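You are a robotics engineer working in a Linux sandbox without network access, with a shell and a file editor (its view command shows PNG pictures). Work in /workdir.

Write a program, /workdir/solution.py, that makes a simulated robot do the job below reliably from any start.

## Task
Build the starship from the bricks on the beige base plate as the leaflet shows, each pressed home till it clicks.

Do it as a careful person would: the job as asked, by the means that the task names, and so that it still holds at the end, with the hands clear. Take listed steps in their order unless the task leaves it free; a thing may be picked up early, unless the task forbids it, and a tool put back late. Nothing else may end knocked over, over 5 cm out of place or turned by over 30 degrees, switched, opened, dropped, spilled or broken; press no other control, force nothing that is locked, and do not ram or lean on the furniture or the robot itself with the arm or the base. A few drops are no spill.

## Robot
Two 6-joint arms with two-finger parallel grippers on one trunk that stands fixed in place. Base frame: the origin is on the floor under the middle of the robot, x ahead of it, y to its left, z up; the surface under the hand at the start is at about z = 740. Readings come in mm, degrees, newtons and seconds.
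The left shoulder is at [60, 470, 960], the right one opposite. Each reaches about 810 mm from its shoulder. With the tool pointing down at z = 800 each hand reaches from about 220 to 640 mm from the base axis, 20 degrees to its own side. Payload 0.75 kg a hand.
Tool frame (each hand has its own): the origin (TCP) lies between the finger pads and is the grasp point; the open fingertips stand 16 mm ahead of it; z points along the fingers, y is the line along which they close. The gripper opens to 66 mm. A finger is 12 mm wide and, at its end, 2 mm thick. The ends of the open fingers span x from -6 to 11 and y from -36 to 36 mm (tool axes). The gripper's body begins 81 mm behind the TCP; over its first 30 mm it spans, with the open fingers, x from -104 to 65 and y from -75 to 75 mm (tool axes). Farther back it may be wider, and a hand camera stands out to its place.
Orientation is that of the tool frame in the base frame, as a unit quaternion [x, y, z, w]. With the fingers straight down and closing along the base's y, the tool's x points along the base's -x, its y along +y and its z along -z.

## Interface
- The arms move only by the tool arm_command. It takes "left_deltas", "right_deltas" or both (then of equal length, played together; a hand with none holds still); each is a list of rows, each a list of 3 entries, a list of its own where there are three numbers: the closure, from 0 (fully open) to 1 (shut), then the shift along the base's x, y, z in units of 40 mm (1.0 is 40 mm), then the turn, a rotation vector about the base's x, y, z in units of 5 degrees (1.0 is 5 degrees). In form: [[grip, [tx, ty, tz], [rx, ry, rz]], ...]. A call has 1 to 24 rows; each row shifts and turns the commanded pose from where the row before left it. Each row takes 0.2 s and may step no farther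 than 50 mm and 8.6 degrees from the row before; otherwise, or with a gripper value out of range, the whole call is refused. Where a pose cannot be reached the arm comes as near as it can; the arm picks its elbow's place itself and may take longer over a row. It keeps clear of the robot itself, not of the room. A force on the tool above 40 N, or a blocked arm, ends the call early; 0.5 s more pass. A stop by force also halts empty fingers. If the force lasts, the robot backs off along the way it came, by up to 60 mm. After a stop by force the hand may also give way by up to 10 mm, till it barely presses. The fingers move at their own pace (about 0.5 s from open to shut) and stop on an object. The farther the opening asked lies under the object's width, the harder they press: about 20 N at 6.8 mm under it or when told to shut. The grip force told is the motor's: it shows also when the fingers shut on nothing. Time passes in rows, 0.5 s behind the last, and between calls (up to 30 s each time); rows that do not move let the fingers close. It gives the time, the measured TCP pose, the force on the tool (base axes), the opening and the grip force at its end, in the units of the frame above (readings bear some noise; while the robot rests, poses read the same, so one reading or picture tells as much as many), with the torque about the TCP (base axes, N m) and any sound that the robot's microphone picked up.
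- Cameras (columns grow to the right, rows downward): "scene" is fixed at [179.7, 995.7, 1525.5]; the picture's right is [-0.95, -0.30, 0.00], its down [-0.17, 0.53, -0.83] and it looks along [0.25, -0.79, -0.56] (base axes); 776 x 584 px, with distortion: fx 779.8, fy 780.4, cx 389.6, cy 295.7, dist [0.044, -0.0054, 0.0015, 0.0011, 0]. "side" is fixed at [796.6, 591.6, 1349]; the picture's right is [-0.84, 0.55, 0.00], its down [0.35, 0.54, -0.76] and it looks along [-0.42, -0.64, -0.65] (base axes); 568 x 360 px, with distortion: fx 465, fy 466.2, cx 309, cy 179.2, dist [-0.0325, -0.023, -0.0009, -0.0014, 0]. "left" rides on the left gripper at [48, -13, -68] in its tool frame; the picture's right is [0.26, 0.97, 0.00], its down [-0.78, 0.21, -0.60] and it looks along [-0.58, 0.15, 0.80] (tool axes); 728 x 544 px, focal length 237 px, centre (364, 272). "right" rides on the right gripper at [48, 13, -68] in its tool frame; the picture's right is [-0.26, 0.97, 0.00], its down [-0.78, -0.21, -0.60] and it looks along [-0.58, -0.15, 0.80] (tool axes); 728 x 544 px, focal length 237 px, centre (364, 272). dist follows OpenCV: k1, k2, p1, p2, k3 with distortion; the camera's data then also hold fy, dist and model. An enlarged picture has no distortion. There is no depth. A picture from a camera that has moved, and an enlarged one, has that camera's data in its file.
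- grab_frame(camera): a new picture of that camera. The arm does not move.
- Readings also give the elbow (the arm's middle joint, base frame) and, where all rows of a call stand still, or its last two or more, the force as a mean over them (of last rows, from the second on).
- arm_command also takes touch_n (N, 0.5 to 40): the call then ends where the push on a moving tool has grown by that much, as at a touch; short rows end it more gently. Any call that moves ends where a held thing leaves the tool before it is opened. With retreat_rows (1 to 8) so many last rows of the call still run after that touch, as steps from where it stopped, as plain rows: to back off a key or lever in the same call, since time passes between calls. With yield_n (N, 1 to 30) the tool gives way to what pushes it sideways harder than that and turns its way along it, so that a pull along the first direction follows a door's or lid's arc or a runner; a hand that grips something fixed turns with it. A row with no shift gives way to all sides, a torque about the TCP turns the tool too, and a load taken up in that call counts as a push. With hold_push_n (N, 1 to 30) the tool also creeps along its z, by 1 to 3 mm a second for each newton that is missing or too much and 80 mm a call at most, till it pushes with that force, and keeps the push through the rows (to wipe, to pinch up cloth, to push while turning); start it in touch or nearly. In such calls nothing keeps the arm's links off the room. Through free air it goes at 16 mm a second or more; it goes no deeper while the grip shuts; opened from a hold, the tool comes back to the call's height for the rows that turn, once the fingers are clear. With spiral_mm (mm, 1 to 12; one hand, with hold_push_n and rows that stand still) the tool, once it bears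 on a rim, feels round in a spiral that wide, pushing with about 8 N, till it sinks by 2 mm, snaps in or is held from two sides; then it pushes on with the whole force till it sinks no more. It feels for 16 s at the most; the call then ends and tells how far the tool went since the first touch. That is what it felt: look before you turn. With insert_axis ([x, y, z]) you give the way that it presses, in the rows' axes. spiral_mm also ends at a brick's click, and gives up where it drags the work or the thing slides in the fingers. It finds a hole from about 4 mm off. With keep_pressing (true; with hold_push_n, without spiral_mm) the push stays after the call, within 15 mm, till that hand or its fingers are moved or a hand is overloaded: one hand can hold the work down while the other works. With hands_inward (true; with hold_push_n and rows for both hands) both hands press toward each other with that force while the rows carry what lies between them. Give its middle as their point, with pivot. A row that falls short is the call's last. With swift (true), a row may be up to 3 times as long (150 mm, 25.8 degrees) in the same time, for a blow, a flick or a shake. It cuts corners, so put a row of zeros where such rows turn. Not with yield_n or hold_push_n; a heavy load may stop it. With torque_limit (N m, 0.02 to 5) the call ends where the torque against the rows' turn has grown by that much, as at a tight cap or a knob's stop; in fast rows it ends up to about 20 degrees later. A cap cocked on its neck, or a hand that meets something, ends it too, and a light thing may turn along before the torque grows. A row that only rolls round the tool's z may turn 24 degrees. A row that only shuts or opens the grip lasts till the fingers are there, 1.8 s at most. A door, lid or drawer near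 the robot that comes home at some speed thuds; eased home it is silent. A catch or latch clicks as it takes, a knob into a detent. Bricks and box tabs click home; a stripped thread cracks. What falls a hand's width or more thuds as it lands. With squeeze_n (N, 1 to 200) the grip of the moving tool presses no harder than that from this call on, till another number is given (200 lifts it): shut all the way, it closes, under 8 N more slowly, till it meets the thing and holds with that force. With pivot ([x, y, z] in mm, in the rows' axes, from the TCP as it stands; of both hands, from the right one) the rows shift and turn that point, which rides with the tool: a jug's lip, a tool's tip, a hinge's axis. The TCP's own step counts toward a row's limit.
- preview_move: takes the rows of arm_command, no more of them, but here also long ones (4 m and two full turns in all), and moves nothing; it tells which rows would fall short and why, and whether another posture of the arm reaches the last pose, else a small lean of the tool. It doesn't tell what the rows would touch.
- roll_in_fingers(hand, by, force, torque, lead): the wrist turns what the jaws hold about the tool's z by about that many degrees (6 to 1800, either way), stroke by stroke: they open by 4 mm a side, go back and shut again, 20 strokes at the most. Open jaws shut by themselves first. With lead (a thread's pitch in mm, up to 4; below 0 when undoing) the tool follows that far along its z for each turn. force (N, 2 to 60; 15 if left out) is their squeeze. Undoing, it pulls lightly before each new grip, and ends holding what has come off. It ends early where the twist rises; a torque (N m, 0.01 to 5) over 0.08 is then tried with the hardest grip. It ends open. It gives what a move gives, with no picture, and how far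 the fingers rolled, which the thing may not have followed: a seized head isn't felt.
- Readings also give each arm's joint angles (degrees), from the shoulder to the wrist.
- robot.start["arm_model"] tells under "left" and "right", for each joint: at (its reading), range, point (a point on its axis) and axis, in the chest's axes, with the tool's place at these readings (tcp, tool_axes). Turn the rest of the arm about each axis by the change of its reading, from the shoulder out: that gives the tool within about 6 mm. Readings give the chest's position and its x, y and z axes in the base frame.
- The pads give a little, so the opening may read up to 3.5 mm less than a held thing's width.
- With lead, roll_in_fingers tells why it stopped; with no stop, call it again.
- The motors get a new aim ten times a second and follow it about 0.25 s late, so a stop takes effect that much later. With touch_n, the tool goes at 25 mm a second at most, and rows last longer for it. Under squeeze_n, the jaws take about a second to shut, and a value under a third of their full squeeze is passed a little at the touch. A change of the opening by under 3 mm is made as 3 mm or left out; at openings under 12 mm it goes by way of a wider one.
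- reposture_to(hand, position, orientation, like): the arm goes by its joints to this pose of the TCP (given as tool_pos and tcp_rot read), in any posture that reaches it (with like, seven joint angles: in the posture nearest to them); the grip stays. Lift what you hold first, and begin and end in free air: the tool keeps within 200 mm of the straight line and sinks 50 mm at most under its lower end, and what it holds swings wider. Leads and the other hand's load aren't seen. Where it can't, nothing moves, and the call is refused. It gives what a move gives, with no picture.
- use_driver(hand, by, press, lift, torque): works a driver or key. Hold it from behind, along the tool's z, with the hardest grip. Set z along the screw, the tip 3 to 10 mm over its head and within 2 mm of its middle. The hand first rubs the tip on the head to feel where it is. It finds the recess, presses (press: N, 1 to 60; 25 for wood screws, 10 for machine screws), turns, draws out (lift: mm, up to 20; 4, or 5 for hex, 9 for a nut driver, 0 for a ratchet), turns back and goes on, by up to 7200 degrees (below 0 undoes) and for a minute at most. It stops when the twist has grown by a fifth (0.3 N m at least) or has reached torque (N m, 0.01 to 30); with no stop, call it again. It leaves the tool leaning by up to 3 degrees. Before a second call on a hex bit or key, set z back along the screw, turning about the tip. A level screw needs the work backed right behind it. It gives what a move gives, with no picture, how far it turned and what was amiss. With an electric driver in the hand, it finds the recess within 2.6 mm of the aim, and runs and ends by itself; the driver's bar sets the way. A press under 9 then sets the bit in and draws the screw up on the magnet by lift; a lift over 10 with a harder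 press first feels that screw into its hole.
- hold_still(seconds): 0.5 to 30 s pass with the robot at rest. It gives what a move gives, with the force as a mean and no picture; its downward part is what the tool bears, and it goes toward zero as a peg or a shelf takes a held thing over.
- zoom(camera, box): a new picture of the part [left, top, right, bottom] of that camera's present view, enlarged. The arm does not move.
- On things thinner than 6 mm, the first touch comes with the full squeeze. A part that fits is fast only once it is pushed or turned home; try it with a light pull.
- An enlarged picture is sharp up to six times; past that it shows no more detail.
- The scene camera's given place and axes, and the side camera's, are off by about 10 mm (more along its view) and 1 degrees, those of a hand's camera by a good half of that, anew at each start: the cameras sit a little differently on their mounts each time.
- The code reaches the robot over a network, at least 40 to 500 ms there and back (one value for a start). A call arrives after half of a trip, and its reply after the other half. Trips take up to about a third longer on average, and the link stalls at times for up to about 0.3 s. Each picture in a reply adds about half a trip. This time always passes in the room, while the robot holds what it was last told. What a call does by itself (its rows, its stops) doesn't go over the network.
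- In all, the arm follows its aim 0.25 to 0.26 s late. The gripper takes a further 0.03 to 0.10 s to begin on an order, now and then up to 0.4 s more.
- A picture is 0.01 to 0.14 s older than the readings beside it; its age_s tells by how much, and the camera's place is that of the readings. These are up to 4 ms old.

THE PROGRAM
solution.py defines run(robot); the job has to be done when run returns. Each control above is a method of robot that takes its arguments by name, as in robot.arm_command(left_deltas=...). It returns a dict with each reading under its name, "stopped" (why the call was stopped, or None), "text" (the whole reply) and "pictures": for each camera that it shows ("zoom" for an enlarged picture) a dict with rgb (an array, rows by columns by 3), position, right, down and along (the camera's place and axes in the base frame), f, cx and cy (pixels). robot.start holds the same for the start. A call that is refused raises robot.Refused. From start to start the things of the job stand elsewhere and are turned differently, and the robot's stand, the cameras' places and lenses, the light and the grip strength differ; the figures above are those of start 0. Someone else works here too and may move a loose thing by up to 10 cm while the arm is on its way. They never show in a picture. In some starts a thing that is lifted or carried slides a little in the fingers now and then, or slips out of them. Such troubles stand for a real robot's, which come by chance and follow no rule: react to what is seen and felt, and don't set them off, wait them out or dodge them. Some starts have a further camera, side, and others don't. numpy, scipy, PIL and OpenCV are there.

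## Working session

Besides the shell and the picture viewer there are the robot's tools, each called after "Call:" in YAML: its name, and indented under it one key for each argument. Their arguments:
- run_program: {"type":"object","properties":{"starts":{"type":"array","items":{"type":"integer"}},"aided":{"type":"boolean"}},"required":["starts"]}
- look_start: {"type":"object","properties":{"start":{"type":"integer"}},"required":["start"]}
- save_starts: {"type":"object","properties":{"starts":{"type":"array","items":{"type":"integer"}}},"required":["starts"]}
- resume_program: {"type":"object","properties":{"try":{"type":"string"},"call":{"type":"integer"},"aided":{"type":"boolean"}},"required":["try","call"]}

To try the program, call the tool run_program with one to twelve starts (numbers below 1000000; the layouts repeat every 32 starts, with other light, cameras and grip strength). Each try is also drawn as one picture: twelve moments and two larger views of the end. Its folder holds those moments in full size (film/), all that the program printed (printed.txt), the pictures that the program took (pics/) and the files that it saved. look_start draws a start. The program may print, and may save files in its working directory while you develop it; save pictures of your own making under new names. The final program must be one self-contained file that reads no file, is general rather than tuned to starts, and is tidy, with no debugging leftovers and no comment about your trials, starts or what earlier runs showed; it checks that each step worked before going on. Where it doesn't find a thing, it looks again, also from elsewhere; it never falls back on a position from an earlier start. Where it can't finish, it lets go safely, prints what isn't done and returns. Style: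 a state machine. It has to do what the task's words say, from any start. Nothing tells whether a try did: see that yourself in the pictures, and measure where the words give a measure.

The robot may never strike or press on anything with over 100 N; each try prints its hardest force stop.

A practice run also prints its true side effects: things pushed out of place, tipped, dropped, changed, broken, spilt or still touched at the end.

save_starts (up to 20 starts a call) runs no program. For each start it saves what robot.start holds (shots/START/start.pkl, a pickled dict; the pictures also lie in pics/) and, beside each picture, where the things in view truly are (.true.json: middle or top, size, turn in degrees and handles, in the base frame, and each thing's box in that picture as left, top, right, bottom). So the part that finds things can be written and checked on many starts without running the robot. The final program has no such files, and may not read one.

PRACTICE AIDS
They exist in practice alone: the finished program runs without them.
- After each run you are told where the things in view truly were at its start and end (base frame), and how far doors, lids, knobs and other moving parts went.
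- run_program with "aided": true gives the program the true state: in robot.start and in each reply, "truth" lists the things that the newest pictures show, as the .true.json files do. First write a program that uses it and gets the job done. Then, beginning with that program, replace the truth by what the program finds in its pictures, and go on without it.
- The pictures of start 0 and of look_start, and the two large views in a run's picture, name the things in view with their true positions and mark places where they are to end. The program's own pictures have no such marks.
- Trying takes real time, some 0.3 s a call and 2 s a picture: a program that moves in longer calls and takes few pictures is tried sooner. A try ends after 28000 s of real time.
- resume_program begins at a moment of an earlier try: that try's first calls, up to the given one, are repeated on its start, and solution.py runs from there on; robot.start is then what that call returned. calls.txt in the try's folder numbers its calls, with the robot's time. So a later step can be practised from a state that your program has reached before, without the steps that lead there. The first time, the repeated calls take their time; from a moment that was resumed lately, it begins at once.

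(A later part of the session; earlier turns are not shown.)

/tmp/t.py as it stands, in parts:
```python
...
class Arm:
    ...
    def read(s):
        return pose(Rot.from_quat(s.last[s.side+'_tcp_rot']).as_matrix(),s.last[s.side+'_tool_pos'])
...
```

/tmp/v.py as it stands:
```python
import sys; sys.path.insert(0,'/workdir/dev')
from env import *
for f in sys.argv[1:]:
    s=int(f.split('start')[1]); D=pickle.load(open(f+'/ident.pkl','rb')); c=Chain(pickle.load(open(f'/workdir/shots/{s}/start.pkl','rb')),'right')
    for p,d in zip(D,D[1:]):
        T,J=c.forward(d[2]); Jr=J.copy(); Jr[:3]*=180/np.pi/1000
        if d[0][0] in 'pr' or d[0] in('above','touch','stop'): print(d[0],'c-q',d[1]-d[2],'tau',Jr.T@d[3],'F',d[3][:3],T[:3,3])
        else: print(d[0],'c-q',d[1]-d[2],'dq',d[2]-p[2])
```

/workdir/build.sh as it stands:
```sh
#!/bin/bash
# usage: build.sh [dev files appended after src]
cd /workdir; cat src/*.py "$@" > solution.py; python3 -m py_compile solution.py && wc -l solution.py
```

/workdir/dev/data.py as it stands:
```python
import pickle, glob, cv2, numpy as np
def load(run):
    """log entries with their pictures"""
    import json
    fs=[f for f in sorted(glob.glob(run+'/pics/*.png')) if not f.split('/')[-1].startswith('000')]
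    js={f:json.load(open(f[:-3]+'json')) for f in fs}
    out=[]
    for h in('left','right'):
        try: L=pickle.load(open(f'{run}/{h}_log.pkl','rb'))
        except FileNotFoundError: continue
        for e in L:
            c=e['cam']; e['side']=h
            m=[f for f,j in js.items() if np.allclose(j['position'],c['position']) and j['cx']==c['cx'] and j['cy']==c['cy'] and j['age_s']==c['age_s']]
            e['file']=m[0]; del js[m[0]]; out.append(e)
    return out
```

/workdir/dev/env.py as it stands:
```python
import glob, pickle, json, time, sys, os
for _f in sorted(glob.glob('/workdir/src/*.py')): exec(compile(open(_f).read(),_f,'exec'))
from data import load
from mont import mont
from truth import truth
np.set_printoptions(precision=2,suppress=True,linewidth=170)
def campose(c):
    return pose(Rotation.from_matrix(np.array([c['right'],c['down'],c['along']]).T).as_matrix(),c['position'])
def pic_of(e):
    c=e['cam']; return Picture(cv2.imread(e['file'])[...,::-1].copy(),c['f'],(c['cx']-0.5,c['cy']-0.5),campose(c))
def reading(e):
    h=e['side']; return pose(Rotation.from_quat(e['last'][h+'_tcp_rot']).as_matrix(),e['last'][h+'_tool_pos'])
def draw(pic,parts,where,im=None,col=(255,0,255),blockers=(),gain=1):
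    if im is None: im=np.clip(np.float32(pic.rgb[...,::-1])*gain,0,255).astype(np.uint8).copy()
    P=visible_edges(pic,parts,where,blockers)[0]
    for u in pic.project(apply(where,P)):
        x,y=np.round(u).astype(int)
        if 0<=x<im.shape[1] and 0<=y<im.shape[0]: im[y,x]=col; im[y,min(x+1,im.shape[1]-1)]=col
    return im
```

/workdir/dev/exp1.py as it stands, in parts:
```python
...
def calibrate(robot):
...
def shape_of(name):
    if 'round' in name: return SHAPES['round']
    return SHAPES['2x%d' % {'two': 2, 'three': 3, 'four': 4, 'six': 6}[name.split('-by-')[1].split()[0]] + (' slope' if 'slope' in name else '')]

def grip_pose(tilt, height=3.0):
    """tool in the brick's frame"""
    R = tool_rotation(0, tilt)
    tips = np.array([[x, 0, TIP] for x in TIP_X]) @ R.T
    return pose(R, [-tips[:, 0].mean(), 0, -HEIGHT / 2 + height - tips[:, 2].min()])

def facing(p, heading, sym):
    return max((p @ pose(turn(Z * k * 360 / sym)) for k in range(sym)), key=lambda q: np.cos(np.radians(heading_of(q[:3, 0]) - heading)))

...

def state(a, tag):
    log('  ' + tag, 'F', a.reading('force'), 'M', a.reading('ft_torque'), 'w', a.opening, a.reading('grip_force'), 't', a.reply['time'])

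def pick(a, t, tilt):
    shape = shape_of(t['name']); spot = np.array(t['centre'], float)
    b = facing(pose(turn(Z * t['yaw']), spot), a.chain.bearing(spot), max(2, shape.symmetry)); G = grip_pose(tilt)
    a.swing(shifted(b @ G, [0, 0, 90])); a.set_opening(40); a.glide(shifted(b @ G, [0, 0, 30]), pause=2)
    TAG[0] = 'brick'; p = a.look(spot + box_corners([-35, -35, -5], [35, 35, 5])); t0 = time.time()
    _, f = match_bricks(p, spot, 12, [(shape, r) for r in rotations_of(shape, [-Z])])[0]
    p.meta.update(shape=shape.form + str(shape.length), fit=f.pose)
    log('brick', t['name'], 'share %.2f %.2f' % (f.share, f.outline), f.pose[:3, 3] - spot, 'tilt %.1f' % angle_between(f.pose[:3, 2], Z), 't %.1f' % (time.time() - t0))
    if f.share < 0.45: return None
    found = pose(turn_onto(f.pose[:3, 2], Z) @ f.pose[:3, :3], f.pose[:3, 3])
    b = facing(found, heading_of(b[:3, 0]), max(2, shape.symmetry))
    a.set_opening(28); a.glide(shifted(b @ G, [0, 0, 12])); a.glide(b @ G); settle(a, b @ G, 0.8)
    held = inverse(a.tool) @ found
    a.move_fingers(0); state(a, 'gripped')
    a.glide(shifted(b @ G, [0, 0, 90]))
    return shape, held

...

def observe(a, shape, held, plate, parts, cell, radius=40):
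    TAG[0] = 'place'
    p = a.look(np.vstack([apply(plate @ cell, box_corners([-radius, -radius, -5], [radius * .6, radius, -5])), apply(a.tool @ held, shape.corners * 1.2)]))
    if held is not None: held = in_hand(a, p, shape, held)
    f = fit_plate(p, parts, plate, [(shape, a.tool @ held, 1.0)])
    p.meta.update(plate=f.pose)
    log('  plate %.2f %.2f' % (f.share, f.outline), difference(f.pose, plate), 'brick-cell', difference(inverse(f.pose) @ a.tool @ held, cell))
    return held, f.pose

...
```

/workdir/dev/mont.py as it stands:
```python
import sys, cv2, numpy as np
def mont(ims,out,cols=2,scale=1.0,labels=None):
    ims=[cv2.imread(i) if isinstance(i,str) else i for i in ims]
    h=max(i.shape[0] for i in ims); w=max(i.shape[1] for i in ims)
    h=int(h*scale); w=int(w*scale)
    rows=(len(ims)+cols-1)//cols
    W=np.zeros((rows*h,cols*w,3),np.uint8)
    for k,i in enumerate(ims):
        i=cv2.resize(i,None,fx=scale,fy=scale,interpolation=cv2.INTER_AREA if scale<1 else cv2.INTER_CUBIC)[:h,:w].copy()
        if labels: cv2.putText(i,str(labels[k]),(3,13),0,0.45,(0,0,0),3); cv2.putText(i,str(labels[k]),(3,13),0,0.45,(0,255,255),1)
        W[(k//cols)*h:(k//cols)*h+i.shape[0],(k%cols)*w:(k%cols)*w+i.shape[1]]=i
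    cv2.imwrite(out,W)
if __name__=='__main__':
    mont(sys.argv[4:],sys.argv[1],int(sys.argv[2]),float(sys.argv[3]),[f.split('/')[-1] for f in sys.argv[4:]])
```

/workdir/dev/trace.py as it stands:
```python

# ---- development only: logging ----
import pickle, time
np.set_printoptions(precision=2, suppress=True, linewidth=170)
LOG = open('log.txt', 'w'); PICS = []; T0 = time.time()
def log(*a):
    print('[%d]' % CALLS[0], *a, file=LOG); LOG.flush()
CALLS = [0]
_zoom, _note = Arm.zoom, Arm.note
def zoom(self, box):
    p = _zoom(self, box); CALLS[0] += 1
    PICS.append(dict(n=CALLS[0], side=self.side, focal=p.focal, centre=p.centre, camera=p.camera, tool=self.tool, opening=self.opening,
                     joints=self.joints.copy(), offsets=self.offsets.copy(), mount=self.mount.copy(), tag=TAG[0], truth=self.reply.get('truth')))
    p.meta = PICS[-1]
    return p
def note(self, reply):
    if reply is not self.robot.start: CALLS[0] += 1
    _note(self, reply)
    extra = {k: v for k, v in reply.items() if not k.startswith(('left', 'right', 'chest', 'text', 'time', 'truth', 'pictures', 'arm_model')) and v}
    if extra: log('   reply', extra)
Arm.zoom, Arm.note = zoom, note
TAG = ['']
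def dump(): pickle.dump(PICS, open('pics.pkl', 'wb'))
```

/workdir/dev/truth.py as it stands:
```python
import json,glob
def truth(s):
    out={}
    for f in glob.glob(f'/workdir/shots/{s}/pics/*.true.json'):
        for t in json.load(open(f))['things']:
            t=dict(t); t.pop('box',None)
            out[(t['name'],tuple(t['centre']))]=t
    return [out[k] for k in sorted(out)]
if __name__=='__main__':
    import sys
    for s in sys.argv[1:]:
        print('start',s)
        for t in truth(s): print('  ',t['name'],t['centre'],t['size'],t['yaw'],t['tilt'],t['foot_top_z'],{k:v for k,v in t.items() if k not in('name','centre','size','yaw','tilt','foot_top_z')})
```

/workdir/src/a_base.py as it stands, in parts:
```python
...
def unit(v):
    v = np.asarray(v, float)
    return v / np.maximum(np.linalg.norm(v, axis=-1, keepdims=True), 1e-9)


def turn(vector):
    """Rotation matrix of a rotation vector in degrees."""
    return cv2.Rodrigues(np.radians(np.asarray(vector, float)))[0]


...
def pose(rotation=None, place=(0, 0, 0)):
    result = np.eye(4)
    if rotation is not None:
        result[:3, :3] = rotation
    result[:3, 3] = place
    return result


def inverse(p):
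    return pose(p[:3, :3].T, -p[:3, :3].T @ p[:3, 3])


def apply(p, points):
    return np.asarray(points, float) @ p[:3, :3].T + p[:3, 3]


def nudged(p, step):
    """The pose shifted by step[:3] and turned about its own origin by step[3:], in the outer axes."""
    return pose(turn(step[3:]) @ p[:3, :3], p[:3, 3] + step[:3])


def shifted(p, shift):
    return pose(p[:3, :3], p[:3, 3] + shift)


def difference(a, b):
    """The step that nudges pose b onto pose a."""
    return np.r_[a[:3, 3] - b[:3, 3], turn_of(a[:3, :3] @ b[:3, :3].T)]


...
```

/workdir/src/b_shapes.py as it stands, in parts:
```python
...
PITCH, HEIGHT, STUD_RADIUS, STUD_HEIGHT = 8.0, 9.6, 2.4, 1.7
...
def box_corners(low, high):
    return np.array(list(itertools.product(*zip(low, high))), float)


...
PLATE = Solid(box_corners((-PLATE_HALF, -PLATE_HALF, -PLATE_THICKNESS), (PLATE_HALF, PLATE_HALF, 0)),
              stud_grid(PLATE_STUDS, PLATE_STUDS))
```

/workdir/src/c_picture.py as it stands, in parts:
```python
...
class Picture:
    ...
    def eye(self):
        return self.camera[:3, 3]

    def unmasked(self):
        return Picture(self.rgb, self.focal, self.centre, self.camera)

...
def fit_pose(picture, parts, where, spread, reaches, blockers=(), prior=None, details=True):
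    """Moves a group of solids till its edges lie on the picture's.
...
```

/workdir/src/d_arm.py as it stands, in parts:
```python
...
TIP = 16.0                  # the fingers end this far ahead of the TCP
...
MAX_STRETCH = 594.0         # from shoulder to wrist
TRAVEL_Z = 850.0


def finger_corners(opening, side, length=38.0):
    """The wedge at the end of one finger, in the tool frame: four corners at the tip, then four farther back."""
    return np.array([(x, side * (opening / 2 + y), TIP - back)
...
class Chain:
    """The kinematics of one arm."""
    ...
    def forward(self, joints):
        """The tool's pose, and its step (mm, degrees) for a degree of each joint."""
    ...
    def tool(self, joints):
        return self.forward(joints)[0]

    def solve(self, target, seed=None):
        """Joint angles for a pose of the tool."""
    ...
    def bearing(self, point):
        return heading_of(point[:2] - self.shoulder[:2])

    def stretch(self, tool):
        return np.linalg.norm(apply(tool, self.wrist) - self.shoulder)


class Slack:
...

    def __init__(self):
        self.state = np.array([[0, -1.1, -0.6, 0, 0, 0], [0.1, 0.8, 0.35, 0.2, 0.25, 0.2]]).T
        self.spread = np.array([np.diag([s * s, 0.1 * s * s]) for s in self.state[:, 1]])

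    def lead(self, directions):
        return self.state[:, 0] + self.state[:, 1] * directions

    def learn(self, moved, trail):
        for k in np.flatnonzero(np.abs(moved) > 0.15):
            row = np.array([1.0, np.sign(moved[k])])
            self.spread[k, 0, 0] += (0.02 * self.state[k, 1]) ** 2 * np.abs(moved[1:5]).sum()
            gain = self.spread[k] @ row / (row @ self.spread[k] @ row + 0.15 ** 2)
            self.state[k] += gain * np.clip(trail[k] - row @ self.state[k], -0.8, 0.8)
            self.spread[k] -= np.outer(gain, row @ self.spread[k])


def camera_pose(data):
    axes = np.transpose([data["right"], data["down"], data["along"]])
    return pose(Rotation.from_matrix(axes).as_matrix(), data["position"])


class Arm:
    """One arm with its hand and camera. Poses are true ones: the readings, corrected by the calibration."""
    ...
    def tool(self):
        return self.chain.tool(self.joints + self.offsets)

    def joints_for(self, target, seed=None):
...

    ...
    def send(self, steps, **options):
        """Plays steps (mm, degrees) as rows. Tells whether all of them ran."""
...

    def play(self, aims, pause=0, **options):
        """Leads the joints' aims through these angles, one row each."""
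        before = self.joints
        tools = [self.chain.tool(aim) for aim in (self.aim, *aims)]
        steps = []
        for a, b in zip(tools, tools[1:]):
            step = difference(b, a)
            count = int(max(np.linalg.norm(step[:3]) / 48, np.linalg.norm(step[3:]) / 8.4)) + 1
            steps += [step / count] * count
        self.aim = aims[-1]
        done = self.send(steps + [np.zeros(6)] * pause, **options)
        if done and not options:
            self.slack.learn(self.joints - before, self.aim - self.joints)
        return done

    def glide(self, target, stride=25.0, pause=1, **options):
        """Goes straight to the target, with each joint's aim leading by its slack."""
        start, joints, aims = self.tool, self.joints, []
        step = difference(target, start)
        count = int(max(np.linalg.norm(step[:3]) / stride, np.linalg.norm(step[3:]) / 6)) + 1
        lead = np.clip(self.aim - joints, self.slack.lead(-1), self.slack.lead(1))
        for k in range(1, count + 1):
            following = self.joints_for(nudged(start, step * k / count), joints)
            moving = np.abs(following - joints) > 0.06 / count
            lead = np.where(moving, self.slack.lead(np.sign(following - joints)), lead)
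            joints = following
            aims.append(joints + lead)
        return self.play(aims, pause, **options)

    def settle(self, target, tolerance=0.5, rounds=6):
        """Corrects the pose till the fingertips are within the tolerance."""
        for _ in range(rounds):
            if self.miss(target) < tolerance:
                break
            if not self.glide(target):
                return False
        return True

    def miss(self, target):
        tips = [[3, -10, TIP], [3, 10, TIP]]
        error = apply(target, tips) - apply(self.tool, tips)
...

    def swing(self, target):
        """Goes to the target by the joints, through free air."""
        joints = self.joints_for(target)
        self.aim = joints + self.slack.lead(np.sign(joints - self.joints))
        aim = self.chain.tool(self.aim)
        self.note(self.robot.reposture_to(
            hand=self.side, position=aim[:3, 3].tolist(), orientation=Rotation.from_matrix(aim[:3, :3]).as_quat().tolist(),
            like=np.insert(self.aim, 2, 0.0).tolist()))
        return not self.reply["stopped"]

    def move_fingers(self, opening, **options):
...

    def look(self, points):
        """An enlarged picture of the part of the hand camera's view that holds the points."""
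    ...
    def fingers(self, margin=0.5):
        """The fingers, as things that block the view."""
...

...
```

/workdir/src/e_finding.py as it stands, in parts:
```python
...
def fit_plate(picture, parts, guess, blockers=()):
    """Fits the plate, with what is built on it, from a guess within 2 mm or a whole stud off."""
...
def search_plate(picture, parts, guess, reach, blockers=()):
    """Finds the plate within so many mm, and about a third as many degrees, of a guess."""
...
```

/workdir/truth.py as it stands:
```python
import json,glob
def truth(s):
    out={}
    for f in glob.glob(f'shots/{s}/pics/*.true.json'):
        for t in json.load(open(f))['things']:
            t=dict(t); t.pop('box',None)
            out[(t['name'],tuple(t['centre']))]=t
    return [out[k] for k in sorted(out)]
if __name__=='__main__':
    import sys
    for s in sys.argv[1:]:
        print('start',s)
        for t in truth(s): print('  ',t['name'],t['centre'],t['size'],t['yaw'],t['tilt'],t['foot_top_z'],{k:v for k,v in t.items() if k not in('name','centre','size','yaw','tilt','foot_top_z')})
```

```bash
cd /workdir && python3 /tmp/v.py runs/010_start0; cat runs/010_start0/log.txt
```

```text
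AB c-q [ 0.21 -0.55  0.13  0.06  0.03  0.5 ] dq [ 0.32  1.67 -0.1   0.78  0.56  0.49]
AB c-q [-0.08 -1.9  -1.51 -0.15  0.01 -0.31] dq [-0.7  -1.66 -0.37 -1.79 -1.98 -1.19]
AB c-q [-0.08  0.13 -1.05  0.25  0.63  0.17] dq [0.99 0.97 1.54 1.6  1.38 1.52]
AB c-q [-0.24 -1.82 -1.5   0.15 -0.07 -0.55] dq [-0.84 -1.05 -1.55 -1.9  -1.3  -1.28]
AB c-q [ 0.05  0.22 -0.85  0.27  0.56  0.  ] dq [0.71 0.96 1.35 1.89 1.37 1.45]
AB c-q [ 0.06 -1.77 -1.15 -0.13 -0.16  0.02] dq [-1.01 -1.01 -1.69 -1.6  -1.29 -2.02]
AB c-q [ 0.03  0.14 -0.95  0.05  0.73  0.03] dq [1.03 1.1  1.8  1.82 1.12 1.98]
AB c-q [-0.23 -1.94 -1.83 -0.24  0.32 -0.22] dq [-0.74 -0.92 -1.12 -1.7  -1.59 -1.75]
AB c-q [ 0.07 -0.44 -0.28  0.19  0.4   0.36] dq [0.7  1.5  0.45 1.57 1.92 1.43]
AB c-q [ 0.2  -2.66 -0.55 -0.36 -0.19 -0.05] dq [-1.13 -0.78 -1.73 -1.45 -1.4  -1.59]
zero c-q [ 0.21 -2.63 -0.52 -0.39 -0.18 -0.05] dq [-0.01 -0.03 -0.04  0.03 -0.02 -0.01]
zero c-q [ 0.17 -2.6  -0.47 -0.31 -0.13 -0.07] dq [ 0.04 -0.03 -0.04 -0.08 -0.05  0.03]
zero c-q [ 0.18 -2.56 -0.47 -0.31 -0.09 -0.07] dq [-0.01 -0.04  0.   -0.   -0.04 -0.  ]
zero c-q [ 0.19 -2.53 -0.42 -0.35 -0.14 -0.06] dq [-0.01 -0.03 -0.05  0.04  0.05 -0.01]
zero c-q [ 0.19 -2.48 -0.42 -0.33 -0.1  -0.04] dq [ 0.   -0.05  0.   -0.03 -0.04 -0.02]
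zero c-q [ 0.19 -2.47 -0.39 -0.33 -0.1  -0.04] dq [ 0.01 -0.01 -0.04  0.   -0.    0.  ]
tiny c-q [ 0.18 -2.44 -0.38 -0.31 -0.08 -0.05] dq [ 0.01 -0.03 -0.01 -0.02 -0.02  0.  ]
tiny c-q [ 0.19 -2.42 -0.32 -0.3  -0.1  -0.04] dq [-0.01 -0.01 -0.06 -0.    0.02 -0.  ]
tiny c-q [ 0.18 -2.38 -0.31 -0.28 -0.08 -0.04] dq [ 0.01 -0.03 -0.01 -0.02 -0.02  0.  ]
tiny c-q [ 0.18 -2.34 -0.31 -0.28 -0.1  -0.04] dq [ 0.   -0.04 -0.   -0.    0.02 -0.  ]
tiny c-q [ 0.2  -2.13 -0.29 -0.33 -0.04 -0.02] dq [-0.02 -0.21 -0.02  0.05 -0.06 -0.01]
tiny c-q [ 0.2  -2.09 -0.3  -0.33 -0.06 -0.02] dq [ 0.   -0.03  0.02  0.    0.03 -0.  ]
tiny c-q [ 0.2  -2.05 -0.34 -0.33 -0.04 -0.02] dq [-0.   -0.04  0.03 -0.   -0.03  0.  ]
tiny c-q [ 0.15 -2.04 -0.31 -0.27 -0.04 -0.01] dq [ 0.06 -0.01 -0.02 -0.05 -0.   -0.01]
j5 c-q [ 0.13 -2.01 -0.45 -0.28  0.06  0.24] dq [ 0.01 -0.03  0.14  0.   -0.1   0.01]
j5 c-q [ 0.13 -1.97 -0.53 -0.28  0.08  0.49] dq [-0.   -0.04  0.08 -0.   -0.02  0.  ]
j5 c-q [ 0.1  -1.92 -0.48 -0.14 -0.37  0.19] dq [ 0.04 -0.05 -0.05 -0.14  0.45  0.54]
j5 c-q [ 0.1  -1.89 -0.46 -0.14 -0.35  0.45] dq [-0.01 -0.03 -0.02 -0.   -0.01 -0.  ]
j5 c-q [ 0.11 -1.88 -0.4  -0.18  0.12  0.29] dq [-0.01 -0.02 -0.06  0.04 -0.47  0.41]
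j5 c-q [ 0.11 -1.84 -0.45 -0.07  0.16 -0.03] dq [ 0.   -0.03  0.05 -0.11 -0.04  0.57]
j5 c-q [ 0.11 -1.83 -0.45 -0.07  0.15  0.22] dq [ 0.   -0.02 -0.   -0.    0.01 -0.  ]
j5 c-q [ 0.11 -1.8  -0.45  0.    0.13 -0.06] dq [ 0.   -0.03  0.01 -0.07  0.02  0.52]
j1 c-q [ 0.08 -1.42 -0.46 -0.06  0.06 -0.01] dq [ 0.03 -0.01  0.    0.06  0.07 -0.04]
j1 c-q [ 0.09 -1.07 -0.87 -0.05  0.54 -0.01] dq [-0.01  0.02  0.42 -0.   -0.48 -0.  ]
j1 c-q [ 0.09 -0.67 -0.89 -0.05  0.17 -0.12] dq [ 0.   -0.02  0.01 -0.01  0.36  0.1 ]
j1 c-q [ 0.07 -0.45 -0.81 -0.03  0.14 -0.08] dq [ 0.02  0.16 -0.08 -0.02  0.03 -0.04]
j1 c-q [ 0.06 -0.39 -0.83 -0.15  0.06 -0.13] dq [0.01 0.31 0.01 0.12 0.09 0.06]
j1 c-q [ 0.07 -0.17 -0.81 -0.16  0.01 -0.07] dq [-0.01  0.16 -0.02  0.01  0.04 -0.06]
j1 c-q [ 0.06 -0.39 -0.61  0.07 -0.24 -0.12] dq [ 0.01  0.6  -0.2  -0.23  0.25  0.05]
j1 c-q [ 0.07 -0.13 -0.58  0.06  0.13 -0.12] dq [-0.01  0.11 -0.03  0.   -0.37 -0.  ]
j0 c-q [ 0.17 -0.15 -0.74  0.    0.26 -0.01] dq [ 0.02  0.03  0.16  0.06 -0.13 -0.1 ]
j0 c-q [ 0.26 -0.23 -0.75 -0.12  0.21  0.27] dq [ 0.03  0.08  0.02  0.12  0.06 -0.29]
j0 c-q [ 0.25 -0.29 -0.73 -0.12  0.19  0.21] dq [ 0.13  0.06 -0.02  0.    0.02  0.06]
j0 c-q [ 0.26 -0.31 -0.71 -0.11  0.17  0.17] dq [ 0.11  0.02 -0.02 -0.01  0.02  0.04]
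j0 c-q [ 0.27 -0.32 -0.68 -0.16  0.12  0.07] dq [ 0.12  0.02 -0.03  0.04  0.05  0.1 ]
j0 c-q [ 0.24 -0.37 -0.66 -0.17  0.15  0.15] dq [ 0.16  0.05 -0.01  0.01 -0.03 -0.08]
j0 c-q [ 0.24 -0.32 -0.73 -0.15  0.16  0.16] dq [ 0.13 -0.05  0.07 -0.02 -0.01 -0.01]
j0 c-q [ 0.22 -0.34 -0.75 -0.2   0.18  0.15] dq [ 0.14  0.01  0.02  0.05 -0.02  0.01]
j4 c-q [ 0.19 -0.41 -0.65 -0.04 -0.27  0.06] dq [ 0.03  0.07 -0.1  -0.17  0.69  0.09]
j4 c-q [ 0.15 -0.47 -0.64 -0.01 -0.05  0.08] dq [ 0.04  0.06 -0.01 -0.03  0.04 -0.03]
j4 c-q [ 0.08 -0.5  -0.59  0.01  0.16 -0.  ] dq [ 0.07  0.03 -0.05 -0.02  0.03  0.09]
j4 c-q [ 0.07 -0.5  -0.56 -0.09 -0.09 -0.01] dq [ 0.01  0.01 -0.03  0.1   0.51  0.  ]
j4 c-q [ 0.07 -0.54 -0.49 -0.09  0.07 -0.01] dq [ 0.    0.04 -0.07  0.    0.08 -0.  ]
j4 c-q [ 0.05 -0.6  -0.56 -0.12  0.43 -0.01] dq [ 0.02  0.06  0.08  0.03 -0.11  0.01]
j4 c-q [ 0.05 -0.61 -0.55  0.02 -0.06 -0.04] dq [ 0.    0.01 -0.02 -0.14  0.74  0.03]
j4 c-q [ 0.03 -0.65 -0.47  0.07  0.13 -0.05] dq [ 0.02  0.04 -0.07 -0.04  0.06  0.01]
slow c-q [ 0.06 -0.21 -0.96  0.09  0.64 -0.03] dq [0.46 1.07 1.49 0.98 0.49 0.98]
slow c-q [ 0.24 -0.48 -0.37  0.05  0.16  0.15] dq [0.32 1.76 0.41 1.04 1.48 0.82]
slow c-q [ 0.08 -0.69  0.27  0.1  -0.12  0.38] dq [0.66 1.71 0.36 0.95 1.28 0.77]
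slow c-q [ 0.26 -0.29  0.19  0.12  0.13  0.16] dq [0.32 1.1  1.08 0.98 0.75 1.22]
slow c-q [ 1.05  1.34  0.82  0.07  0.85 -0.55] dq [-0.29 -0.13  0.37  1.04  0.29  1.71]
slow c-q [ 1.71  2.91  1.5   0.06  0.69 -1.3 ] dq [-0.17 -0.07  0.32  1.01  1.16  1.75]
still c-q [ 1.73  2.86  1.57  0.02  0.62 -1.28] dq [-0.02  0.05 -0.07  0.04  0.07 -0.01]
still c-q [ 1.72  2.86  1.56  0.02  0.61 -1.29] dq [ 0.01 -0.    0.01  0.    0.    0.  ]
still c-q [ 1.72  2.86  1.56  0.02  0.61 -1.29] dq [0. 0. 0. 0. 0. 0.]
still c-q [ 1.73  2.87  1.55  0.02  0.61 -1.28] dq [-0.01 -0.01  0.01 -0.    0.01 -0.  ]
still c-q [ 1.73  2.86  1.56 -0.    0.57 -1.28] dq [-0.    0.01 -0.01  0.03  0.03 -0.  ]
still c-q [ 1.73  2.84  1.59 -0.    0.53 -1.28] dq [-0.    0.02 -0.04  0.    0.04  0.  ]
above c-q [ 0.09  0.02 -0.75  0.14 -0.08 -0.18] tau [ 0.51 -1.07 -0.95  0.14 -0.27 -0.  ] F [2.1 0.6 1.6] [ 588.8 -559.5  785.6]
touch c-q [ 0.  -1.1 -0.6  0.   0.   0. ] tau [ 0.    0.04  0.43 -0.04  0.25 -0.02] F [-2.   0.3  0.4] [ 588.11 -558.9   755.5 ]
rest c-q [ 0.   -1.12 -0.11 -0.01 -0.32  0.  ] tau [ 0.06  0.01  0.76 -0.03  0.59 -0.03] F [-3.2  0.6  1.1] [ 589.81 -559.2   757.6 ]
rest c-q [ 0.01 -1.11 -0.1  -0.   -0.32  0.01] tau [ 0.01  0.53  0.91 -0.03  0.52  0.01] F [-2.7  0.5  0. ] [ 589.9 -559.3  757.7]
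p1 c-q [ 0.01 -0.77 -0.03 -0.02 -0.1   0.01] tau [ 0.21 -0.25  0.22  0.01  0.39 -0.03] F [-1.   0.5  1.2] [ 590.89 -559.4   757.5 ]
p1 c-q [ 0.01 -0.55 -0.08  0.12  0.05  0.14] tau [ 0.11 -1.58 -0.45  0.1   0.3   0.05] F [-1.2  0.5  3.5] [ 590.4  -559.79  755.59]
p1 c-q [ 0.03 -0.16 -0.08  0.09  0.1   0.1 ] tau [-0.44 -4.59 -1.7  -0.18  0.56 -0.01] F [-2.1 -0.5  9.6] [ 590.51 -559.9   755.5 ]
p1 c-q [0.03 0.18 0.01 0.1  0.03 0.1 ] tau [-0.22 -4.96 -0.58 -0.1   1.46 -0.02] F [-8.   0.9 12. ] [ 590.61 -559.9   755.29]
p2 c-q [ 0.02  0.04  0.72  0.13 -0.35  0.14] tau [-0.42 -5.62 -1.87 -0.25  0.66 -0.05] F [-4.1 -0.2 11.7] [ 590.6  -559.89  755.39]
p2 c-q [ 0.03  0.12  0.92  0.12 -0.09  0.15] tau [-0.53 -8.69 -5.27 -0.26 -0.75 -0.05] F [ 4.2 -1.8 14.7] [ 590.61 -559.99  755.3 ]
p2 c-q [0.02 0.32 0.94 0.15 0.33 0.03] tau [ 0.17 -8.73 -6.34  0.02 -1.64 -0.03] F [ 8.6 -1.2 13.1] [ 590.5  -559.99  755.4 ]
p1 c-q [0.02 0.73 0.93 0.15 0.32 0.03] tau [-0.29 -9.23 -6.34 -0.16 -1.51 -0.02] F [ 7.2 -1.8 14.3] [ 590.41 -560.    755.4 ]
p1 c-q [-0.    1.17  0.81  0.23  0.5   0.  ] tau [ -0.61 -11.77  -7.14  -0.24  -1.16  -0.04] F [ 5.2 -2.1 19.7] [ 590.52 -560.    755.29]
p1 c-q [0.01 1.46 1.05 0.2  0.2  0.01] tau [ -0.23 -10.38  -4.81  -0.19   0.1   -0.04] F [-1.8 -0.2 19.5] [ 590.5 -560.   755.3]
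p2 c-q [0.   1.45 1.41 0.24 0.31 0.  ] tau [ -0.33 -14.11  -8.66  -0.16  -1.38   0.01] F [ 7.1 -1.8 23.6] [ 590.62 -560.1   755.1 ]
p2 c-q [0.01 1.6  1.53 0.24 0.61 0.  ] tau [  0.3  -13.65  -8.66  -0.04  -1.74  -0.04] F [ 7.6 -0.8 22.1] [ 590.5 -560.1  755.2]
p2 c-q [0.01 1.73 1.7  0.23 0.86 0.01] tau [  0.3  -14.23 -10.06  -0.02  -2.58  -0.03] F [12.4 -1.6 21.6] [ 590.41 -560.1   755.29]
p4 c-q [0.01 1.81 1.54 0.22 1.42 0.01] tau [ -0.27 -14.75 -11.28  -0.19  -3.31  -0.01] F [16.3 -3.3 21.2] [ 590.3 -560.1  755.3]
p4 c-q [-0.    1.78  1.62  0.21  1.2   0.01] tau [  0.52 -11.34  -7.67   0.09  -1.98  -0.03] F [ 7.8 -0.4 17.4] [ 588.6 -559.6  755.4]
p4 c-q [-0.    1.76  1.64  0.21  0.79  0.01] tau [  0.11 -13.1   -9.6   -0.02  -2.64  -0.02] F [12.8 -2.  19.4] [ 588.6  -559.6   755.29]
p4 c-q [0.01 1.8  1.52 0.2  0.6  0.01] tau [ -0.16 -15.25 -10.22  -0.22  -2.23  -0.06] F [11.1 -2.3 24.2] [ 588.7 -559.7  755.1]
p4 c-q [0.01 1.8  1.52 0.2  0.2  0.01] tau [  0.01 -13.55  -7.67  -0.18  -0.94  -0.1 ] F [ 3.7 -0.8 23.5] [ 588.7 -559.7  755.1]
p4 c-q [0.03 1.95 1.18 0.18 0.22 0.03] tau [ -0.4  -14.89  -9.15  -0.14  -1.42   0.02] F [ 7.6 -2.  25.1] [ 588.69 -559.8   755.  ]
p4 c-q [0.04 1.98 1.13 0.13 0.68 0.05] tau [ -0.28 -14.74  -7.86  -0.21  -0.6   -0.01] F [ 2.1 -0.9 26.4] [ 588.69 -559.8   755.  ]
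p4 c-q [0.04 2.   1.11 0.13 1.07 0.05] tau [ -0.24 -13.88  -8.28  -0.14  -1.34   0.03] F [ 5.3 -1.3 23.4] [ 588.6 -559.8  755.1]
p3 c-q [0.11 1.97 1.2  0.61 0.9  0.23] tau [ -0.52 -11.87  -6.71  -0.36  -0.94  -0.09] F [ 2.6 -1.6 20.4] [ 588.51 -559.7   755.3 ]
p3 c-q [0.45 1.96 1.24 0.33 0.9  0.72] tau [ -0.69 -12.96  -7.79  -0.39  -1.33  -0.15] F [ 4.9 -2.4 21.7] [ 588.69 -560.    755.41]
p3 c-q [0.56 1.98 1.22 0.74 0.92 0.73] tau [ -1.25 -13.55  -8.62  -0.54  -1.63  -0.15] F [ 7.4 -3.9 22.2] [ 588.7 -560.1  755.5]
p3 c-q [0.56 1.97 1.22 0.04 0.93 0.73] tau [ -0.53 -13.45  -7.83  -0.18  -1.12  -0.09] F [ 4.3 -1.9 23. ] [ 588.7  -560.1   755.41]
p3 c-q [ 0.36  1.95  1.25 -0.08  0.91  0.24] tau [  0.59 -14.1   -8.59   0.27  -1.38   0.03] F [ 6.9  0.  23.7] [ 588.7 -560.   755.3]
p3 c-q [ 0.1   1.95  1.25 -0.08  0.84 -0.04] tau [  0.42 -11.45  -6.39   0.14  -0.84   0.02] F [ 2.5  0.4 19.8] [ 588.51 -559.69  755.3 ]
p0 c-q [ 0.38  1.82  1.52 -0.02  0.51 -0.06] tau [ -0.2  -11.47  -6.28  -0.08  -0.74  -0.01] F [ 1.8 -0.7 20. ] [ 588.51 -559.7   755.3 ]
p0 c-q [ 0.51  1.79  1.53  0.49  0.51 -0.1 ] tau [ -0.48 -12.7   -7.09  -0.2   -0.79   0.01] F [ 3.  -1.4 22.2] [ 588.5 -559.6  755.1]
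p0 c-q [ 0.79  1.81  1.49  0.53  0.56 -0.12] tau [ -0.73 -14.73  -9.32  -0.37  -1.72  -0.02] F [ 8.2 -2.8 24.2] [ 588.51 -559.6   755.1 ]
p0 c-q [ 0.5   1.83  1.42  0.55  0.7  -0.06] tau [ -0.96 -16.   -10.57  -0.5   -2.23  -0.04] F [10.7 -3.7 25.6] [ 588.61 -559.7   755.  ]
p0 c-q [ 0.2   1.83  1.42  0.53  0.7  -0.  ] tau [ -0.03 -15.78 -10.11  -0.16  -1.9   -0.  ] F [ 9.7 -1.7 25.8] [ 588.61 -559.7   755.  ]
p0 c-q [-0.06  1.87  1.32  0.42  0.83  0.04] tau [ -0.02 -15.77 -10.37  -0.21  -2.12  -0.08] F [10.7 -2.  25.4] [ 588.6  -559.7   754.91]
[72]    reply {'stopped': "stopped in row 12 (right hand): the force on the tool changed by as much as was asked; the commanded pose now lies on the row's line, as far along as the tool got", 'stopped in row 12 (right hand)': "the force on the tool changed by as much as was asked; the commanded pose now lies on the row's line, as far along as the tool got"}
```

```bash
cd /workdir && cat > /tmp/v.py <<'E'
import sys; sys.path.insert(0,'/workdir/dev')
from env import *
A=[]
for s in [0,1,2,9,11,13,15,17,18,21,26,31]:
    st=pickle.load(open(f'/workdir/shots/{s}/start.pkl','rb'))
    for h in('left','right'):
        c=Chain(st,h); L=pickle.load(open(f'/workdir/runs/006_start{s}/{h}_log.pkl','rb')); prev=None
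        for e in L:
            e['side']=h
            if e['tag'] not in('plate','brick'): continue
            q=c.solve(reading(e),np.array(e['last'][h+'_joint angles'])[c.MOVING]); qc=c.solve(e['cmd'],q)
            if prev is not None and prev['tag']==e['tag'] and np.abs(qc-q).max()<5:
                d=difference(e['cmd'],prev['cmd']); qb=c.solve(nudged(e['cmd'],-d*min(1,25/np.linalg.norm(d[:3]))),qc)
                T=c.tool(q); w=apply(T,c.wrist); sh=c.shoulder; el=np.array(e['last'][h+'_elbow']); u=unit((w-sh)*[1,1,0]); v=np.cross(Z,u)
                A.append((s,h,qc-q,qc-qb,[(el-sh)@u,(w-el)@u,(T[:3,3]-w)@u,(T[:3,3]-w)@v],q))
            prev=e
E=np.array([a[2] for a in A]); D=np.array([a[3] for a in A]); M=np.array([a[4] for a in A])/100; S=np.array([a[0] for a in A]); print(len(A),M.min(0),M.max(0))
for j in range(6):
    k=np.abs(D[:,j])>.6; B=np.c_[M,np.sign(D[:,j]),np.ones(len(M))][k]; y=E[k,j]
    x=np.linalg.lstsq(B,y,rcond=None)[0]; r=y-B@x; print(j,k.sum(),x,r.std().round(2),'per start',np.array([r[S[k]==s].mean() for s in np.unique(S)]))
    print('      half per start',np.array([(r*B[:,4])[S[k]==s].mean()+x[4] for s in np.unique(S)]))
E
python3 /tmp/v.py
```

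```text
307 [ 1.07  2.   -0.07 -0.83] [2.91 3.   1.15 0.78]
0 223 [-0.12 -0.03 -0.03  0.09  0.01  0.61] 0.21 per start [ 0.01  0.06  0.1  -0.09  0.07 -0.03  0.08 -0.16  0.06 -0.11 -0.06  0.05]
      half per start [ 0.06  0.01  0.   -0.06 -0.   -0.03  0.11 -0.06 -0.05  0.12  0.05 -0.07]
1 278 [-1.    0.73 -0.09  0.06  0.94  0.25] 0.77 per start [ 0.03  0.06 -0.66  0.07  0.01  0.22  0.29  0.41 -0.2   0.21  0.25 -1.02]
      half per start [0.98 0.91 0.66 0.94 1.16 0.95 1.12 1.07 0.93 0.95 1.12 0.28]
2 286 [-1.59  2.38  0.08 -0.13  0.69 -3.68] 0.98 per start [ 0.27  0.8  -0.16 -0.34  0.33 -0.06 -0.4  -0.55  0.22  0.02 -0.34  0.33]
      half per start [0.87 0.23 0.43 0.86 0.73 0.56 0.95 0.78 0.64 0.63 0.94 0.58]
3 120 [ 0.07 -0.49 -0.67 -0.37 -0.02  0.81] 0.47 per start [-0.17 -0.13  0.05 -0.08  0.02 -0.23 -0.    0.33 -0.02  0.15  0.12  0.  ]
      half per start [ 0.08  0.02  0.13 -0.28 -0.06  0.14 -0.07 -0.06  0.26 -0.3  -0.06 -0.19]
4 291 [ 1.8  -2.79 -0.38 -0.26  0.43  3.59] 1.05 per start [-0.33 -0.69  0.68  0.22 -0.4   0.14  0.13  0.39 -0.35 -0.08  0.06  0.36]
      half per start [ 0.61 -0.13  0.69  0.53  0.33  0.34  0.65  0.41  0.27  0.4   0.48  0.6 ]
5 152 [-0.06 -0.29  0.4   0.44  0.13  1.26] 0.4 per start [ 0.47  0.02  0.04  0.01 -0.03 -0.02 -0.06 -0.22  0.03 -0.17 -0.09 -0.  ]
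      half per start [ 0.26  0.14  0.28  0.02  0.08  0.25  0.09  0.    0.38 -0.1   0.12  0.08]
```

```bash
cd /workdir && python3 - <<'E'
s=open('src/d_arm.py').read()
a=s.index('    def learn(self, moved, trail):'); b=s.index('def camera_pose')
s=s[:a]+'''    def learn(self, directions, trail, travel):
        """Takes in how far the joints trail after they were asked to go in these directions."""
        self.spread[:, 0, 0] += self.PRIOR[:, 1] ** 2 * min(0.002 + 0.003 * travel, 0.2)
        for k in np.flatnonzero(directions):
            row = np.array([1.0, directions[k]])
            gain = self.spread[k] @ row / (row @ self.spread[k] @ row + JITTER[k] ** 2)
            self.state[k] += gain * np.clip(trail[k] - row @ self.state[k], -0.7, 0.7)
            self.spread[k] -= np.outer(gain, row @ self.spread[k])
        self.state[:, 1] = self.state[:, 1].clip(0.3 * self.PRIOR[:, 1], 2 * self.PRIOR[:, 1])


'''+s[b:]
s=s.replace('''
    def __init__(self):
        self.state = np.array([[0, -1.1, -0.6, 0, 0, 0], [0.1, 0.8, 0.35, 0.2, 0.25, 0.2]]).T
''','''    PRIOR = np.array([[0, -1.1, -0.6, 0, 0, 0], [0.1, 0.85, 0.35, 0.15, 0.2, 0.15]]).T

    def __init__(self):
        self.state = self.PRIOR.copy()
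''')
s=s.replace('''TRAVEL_Z = 850.0
''','''TRAVEL_Z = 850.0
STIFFNESS = np.array([1.6, 4.6, 4.0, 0.6, 1.5, 0.5])        # of each joint, N m a degree
JITTER = np.array([0.09, 0.17, 0.22, 0.13, 0.22, 0.2])      # degrees by which a joint that moves misses
DRIFT = np.array([0.03, 0.02, 0.1, 0.07, 0.15, 0.1])        # and by which one that should stand moves
''')
a=s.index('    def play(self'); b=s.index('    def swing(self')
s=s[:a]+'''    def play(self, aims, pause=0, **options):
        """Leads the joints' aims through these angles, one row each."""
        tools = [self.chain.tool(aim) for aim in (self.aim, *aims)]
        steps = []
        for a, b in zip(tools, tools[1:]):
            step = difference(b, a)
            count = int(max(np.linalg.norm(step[:3]) / 48, np.linalg.norm(step[3:]) / 8.4)) + 1
            steps += [step / count] * count
        self.aim = aims[-1]
        return self.send(steps + [np.zeros(6)] * pause, **options)

    def follow(self, path, learn=True, pause=2, **options):
        """Takes the joints along a path, with each aim leading by its joint's slack."""
        start = self.joints
        directions = np.sign(np.diff([start, *path], axis=0).round(2))
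        done = self.play(path + self.slack.lead(directions), pause, **options)
        if done and learn:
            self.slack.learn(directions[-1], self.aim - self.joints, np.abs(self.joints - start)[1:5].sum())
        return done

    def glide(self, target, stride=20.0, **options):
        """Goes straight to the target."""
        start, path = self.tool, [self.joints]
        step = difference(target, start)
        count = int(max(np.linalg.norm(step[:3]) / stride, np.linalg.norm(step[3:]) / 6)) + 1
        for k in range(1, count + 1):
            path.append(self.joints_for(nudged(start, step * k / count), path[-1]))
        return self.follow(np.array(path[1:]), **options)

    def rates_at(self, point):
        """The step of a point of the tool (given in the tool frame) for a degree of each joint."""
        tool, rates = self.chain.forward(self.joints + self.offsets)
        rates[:3] += np.radians(np.cross(rates[3:].T, tool[:3, :3] @ point)).T
        return rates

    def miss(self, target, point):
        """The step that is left for that point to the target."""
        return difference(target @ pose(None, point), self.tool @ pose(None, point))

    def trim(self, target, point, tolerances, **options):
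        """One small correction, by those joints whose move gains more than their jitter costs."""
        rates, error = self.rates_at(point) / np.c_[tolerances], self.miss(target, point) / tolerances
        best = np.inf, None
        for chosen in itertools.product((False, True), repeat=6):
            used = rates * chosen
            change = np.linalg.solve(used.T @ used + 0.05 * np.eye(6), used.T @ error)
            cost = np.square(error - used @ change).sum() + np.square(rates * np.where(chosen, JITTER, DRIFT)).sum()
            if any(chosen) and cost < best[0]:
                best = cost, change
        return self.follow(np.array([self.joints + best[1]]), pause=1, **options)

    def settle(self, target, point, tolerances, rounds=8, **options):
        """Corrects the pose till the point is within the tolerances (mm and degrees, base axes)."""
        for _ in range(rounds):
            if np.linalg.norm(self.miss(target, point) / tolerances) < 1:
                return True
            if not self.trim(target, point, tolerances, **options):
                break
        return np.linalg.norm(self.miss(target, point) / tolerances) < 1

    def push(self, force, point, shift=(0, 0, 0), rows=1, pause=2):
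        """Sets the aims so that the point, after this shift, bears on what it touches with the force (N)."""
        rates = self.rates_at(point)
        torques = np.degrees(rates[:3].T @ force) / 1000
        aim = self.joints + np.linalg.solve(rates, np.r_[shift, 0, 0, 0]) + self.slack.lead(0) + torques / STIFFNESS
        return self.play(np.linspace(self.aim, aim, rows + 1)[1:], pause)

'''+s[b:]
s=s.replace("self.aim = joints + self.slack.lead(np.sign(joints - self.joints))\n","self.aim = joints + self.slack.lead(np.sign(joints - self.joints))\n        self.slack.learn(np.zeros(6), None, np.abs(joints - self.joints)[1:5].sum())\n")
open('src/d_arm.py','w').write(s)

s=open('dev/trace.py').read()
s=s.replace("def dump(): pickle.dump(PICS, open('pics.pkl', 'wb'))","""MOVES = []
_follow = Arm.follow
def follow(self, path, **kw):
    start, aim0, st = self.joints.copy(), self.aim.copy(), self.slack.state.copy()
    r = _follow(self, path, **kw)
    MOVES.append(dict(n=CALLS[0], side=self.side, start=start, path=np.array(path), aim0=aim0, aim=self.aim.copy(), end=self.joints.copy(), kw=kw, ok=r, slack=st,
                      F=np.r_[self.reading('force'), self.reading('ft_torque')], elbow=self.reading('elbow')))
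    return r
Arm.follow = follow
def dump():
    pickle.dump(PICS, open('pics.pkl', 'wb')); pickle.dump(MOVES, open('moves.pkl', 'wb'))""")
open('dev/trace.py','w').write(s)

s=open('dev/exp1.py').read()
s=s[:s.index('def settle(')]+'''
TIPS = np.array([2.8, 0, TIP])
def settle(a, T, tol, point=TIPS, rounds=8):
    m = []
    for k in range(rounds + 1):
        m.append(np.linalg.norm(a.miss(T, point) / tol))
        if m[-1] < 1 or k == rounds: break
        a.trim(T, point, np.array(tol))
    log('  settle', np.array(m).round(1), a.miss(T, point))
'''+s[s.index('def state('):s.index('def observe(')].replace("settle(a, b @ G, 0.8)","settle(a, b @ G, [1.5, 1.5, 1, 2, 2, 3])").replace("a.glide(shifted(b @ G, [0, 0, 12])); a.glide(b @ G);","a.glide(shifted(b @ G, [0, 0, 12])); a.glide(shifted(b @ G, [0, 0, 1]), stride=5);")+'''
def observe(a, shape, held, plate, parts, cell, tag, radius=40):
    TAG[0] = 'place'
    p = a.look(np.vstack([apply(plate @ cell, box_corners([-radius, -radius, -5], [radius * .6, radius, -5])), apply(a.tool @ held, shape.corners * 1.2)]))
    h = fit_pose(p.unmasked(), [(shape, np.eye(4))], a.tool @ held, [3] * 3 + [4] * 3, [2, 1.2, .8, .5, .4, .3], a.fingers())
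    new = inverse(a.tool) @ h.pose; block = [(shape, h.pose, 1.0)]
    if radius > 50: f = search_plate(p, parts, plate, 20, block)
    else: f = max((fit_pose(p, parts, shifted(plate, d), [5] * 3 + [3] * 3, [2, 1.2, .8, .5, .4], block) for d in ([0, 0, 0], [2, 0, 0], [-2, 0, 0], [0, 2, 0], [0, -2, 0])), key=lambda f: f.score)
    p.meta.update(shape=shape.form + str(shape.length), fit=h.pose, plate=f.pose)
    log('  %s %.2f %.2f' % (tag, h.share, f.share), 'slip', difference(new, held)[:3], 'plate', difference(f.pose, plate)[[0, 1, 2, 5]], 'off', difference(inverse(f.pose) @ h.pose, cell), 'F', a.reading('force'))
    return new, f.pose

def run(robot):
    try: experiment(robot)
    finally: dump()

def experiment(robot):
    arms, plate = calibrate(robot)
    a = min(arms, key=lambda a: np.linalg.norm(plate[:3, 3] - a.chain.shoulder))
    plate = facing(plate, a.chain.bearing(plate[:3, 3]), 4)
    parts = [(PLATE, np.eye(4))]
    todo = [t for t in a.reply['truth'] if 'base' not in t['name'] and t['tilt'] == 0]
    cells = [(-24, -32), (-24, 0), (-24, 32), (24, -32), (24, 0), (24, 32)]
    n = 0
    for t in todo:
        if n >= 4: break
        shape = shape_of(t['name']); spot = np.array(t['centre'], float)
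        if shape.length == 6: continue
        cell = pose(None, (cells[n][0] + 4 * (shape.length % 2), cells[n][1], HEIGHT / 2))
        b = facing(pose(turn(Z * t['yaw']), spot), a.chain.bearing(spot), max(2, shape.symmetry))
        tilts = [k for k in range(0, 30, 5) if max(a.chain.stretch(w @ grip_pose(k)) for w in (b, plate @ cell)) < MAX_STRETCH]
        if not tilts or spot[0] > 580: continue
        log('==== tilt', tilts[0]); got = pick(a, t, tilts[0])
        if got is None: a.glide(shifted(a.tool, [0, 0, 60])); continue
        shape, held = got; n += 1
        if held[0, 0] > 0: cell = cell @ pose(turn(Z * 180))
        goal = lambda lift: plate @ shifted(cell, [0, 0, lift]) @ inverse(held)
        a.swing(goal(90)); a.glide(goal(35))
        held, plate = observe(a, shape, held, plate, parts, cell, 'high', 65)
        a.glide(goal(8), stride=10)
        for attempt in range(4):
            held, plate = observe(a, shape, held, plate, parts, cell, 'low')
            point = apply(held, [0, 0, -HEIGHT / 2])
            settle(a, goal(3.2), [.7, .7, 1.0, 2, 2, 1.2], point, 12)
            held, plate = observe(a, shape, held, plate, parts, cell, 'hover')
            a.push([0, 0, -8], point, [0, 0, -1.5])
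            held, plate = observe(a, shape, held, plate, parts, cell, 'light')
            for F in (18, 30):
                if 'click' in a.reply['text']: break
                a.push([0, 0, -F], point)
                held, plate = observe(a, shape, held, plate, parts, cell, 'push%d' % F)
            if 'click' in a.reply['text'] or attempt == 3: break
            a.push([0, 0, 0], point); a.glide(goal(7), learn=False)
        where = a.tool @ held
        a.push([0, 0, 0], point); a.move_fingers(26)
        a.glide(shifted(a.tool, [0, 0, 40]), learn=False)
        TAG[0] = 'after'; p = a.look(apply(plate @ cell, box_corners([-35, -35, -5], [35, 35, 5])))
        f = fit_pose(p, [(shape, np.eye(4))], where, [3] * 3 + [4] * 3, [2, 1.2, .8, .5, .4, .3])
        g = fit_plate(p, parts, plate, [(shape, f.pose, 1.0)]); plate = g.pose
        p.meta.update(shape=shape.form + str(shape.length), fit=f.pose, plate=plate)
        log('  after %.2f %.2f' % (f.share, g.share), difference(inverse(plate) @ f.pose, cell))
        parts.append((shape, inverse(plate) @ f.pose))
        a.send([[0, 0, 30, 0, 0, 0]] * 2)
'''
open('dev/exp1.py','w').write(s)
E
./build.sh dev/trace.py dev/exp1.py
```

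```text
1058 solution.py
```

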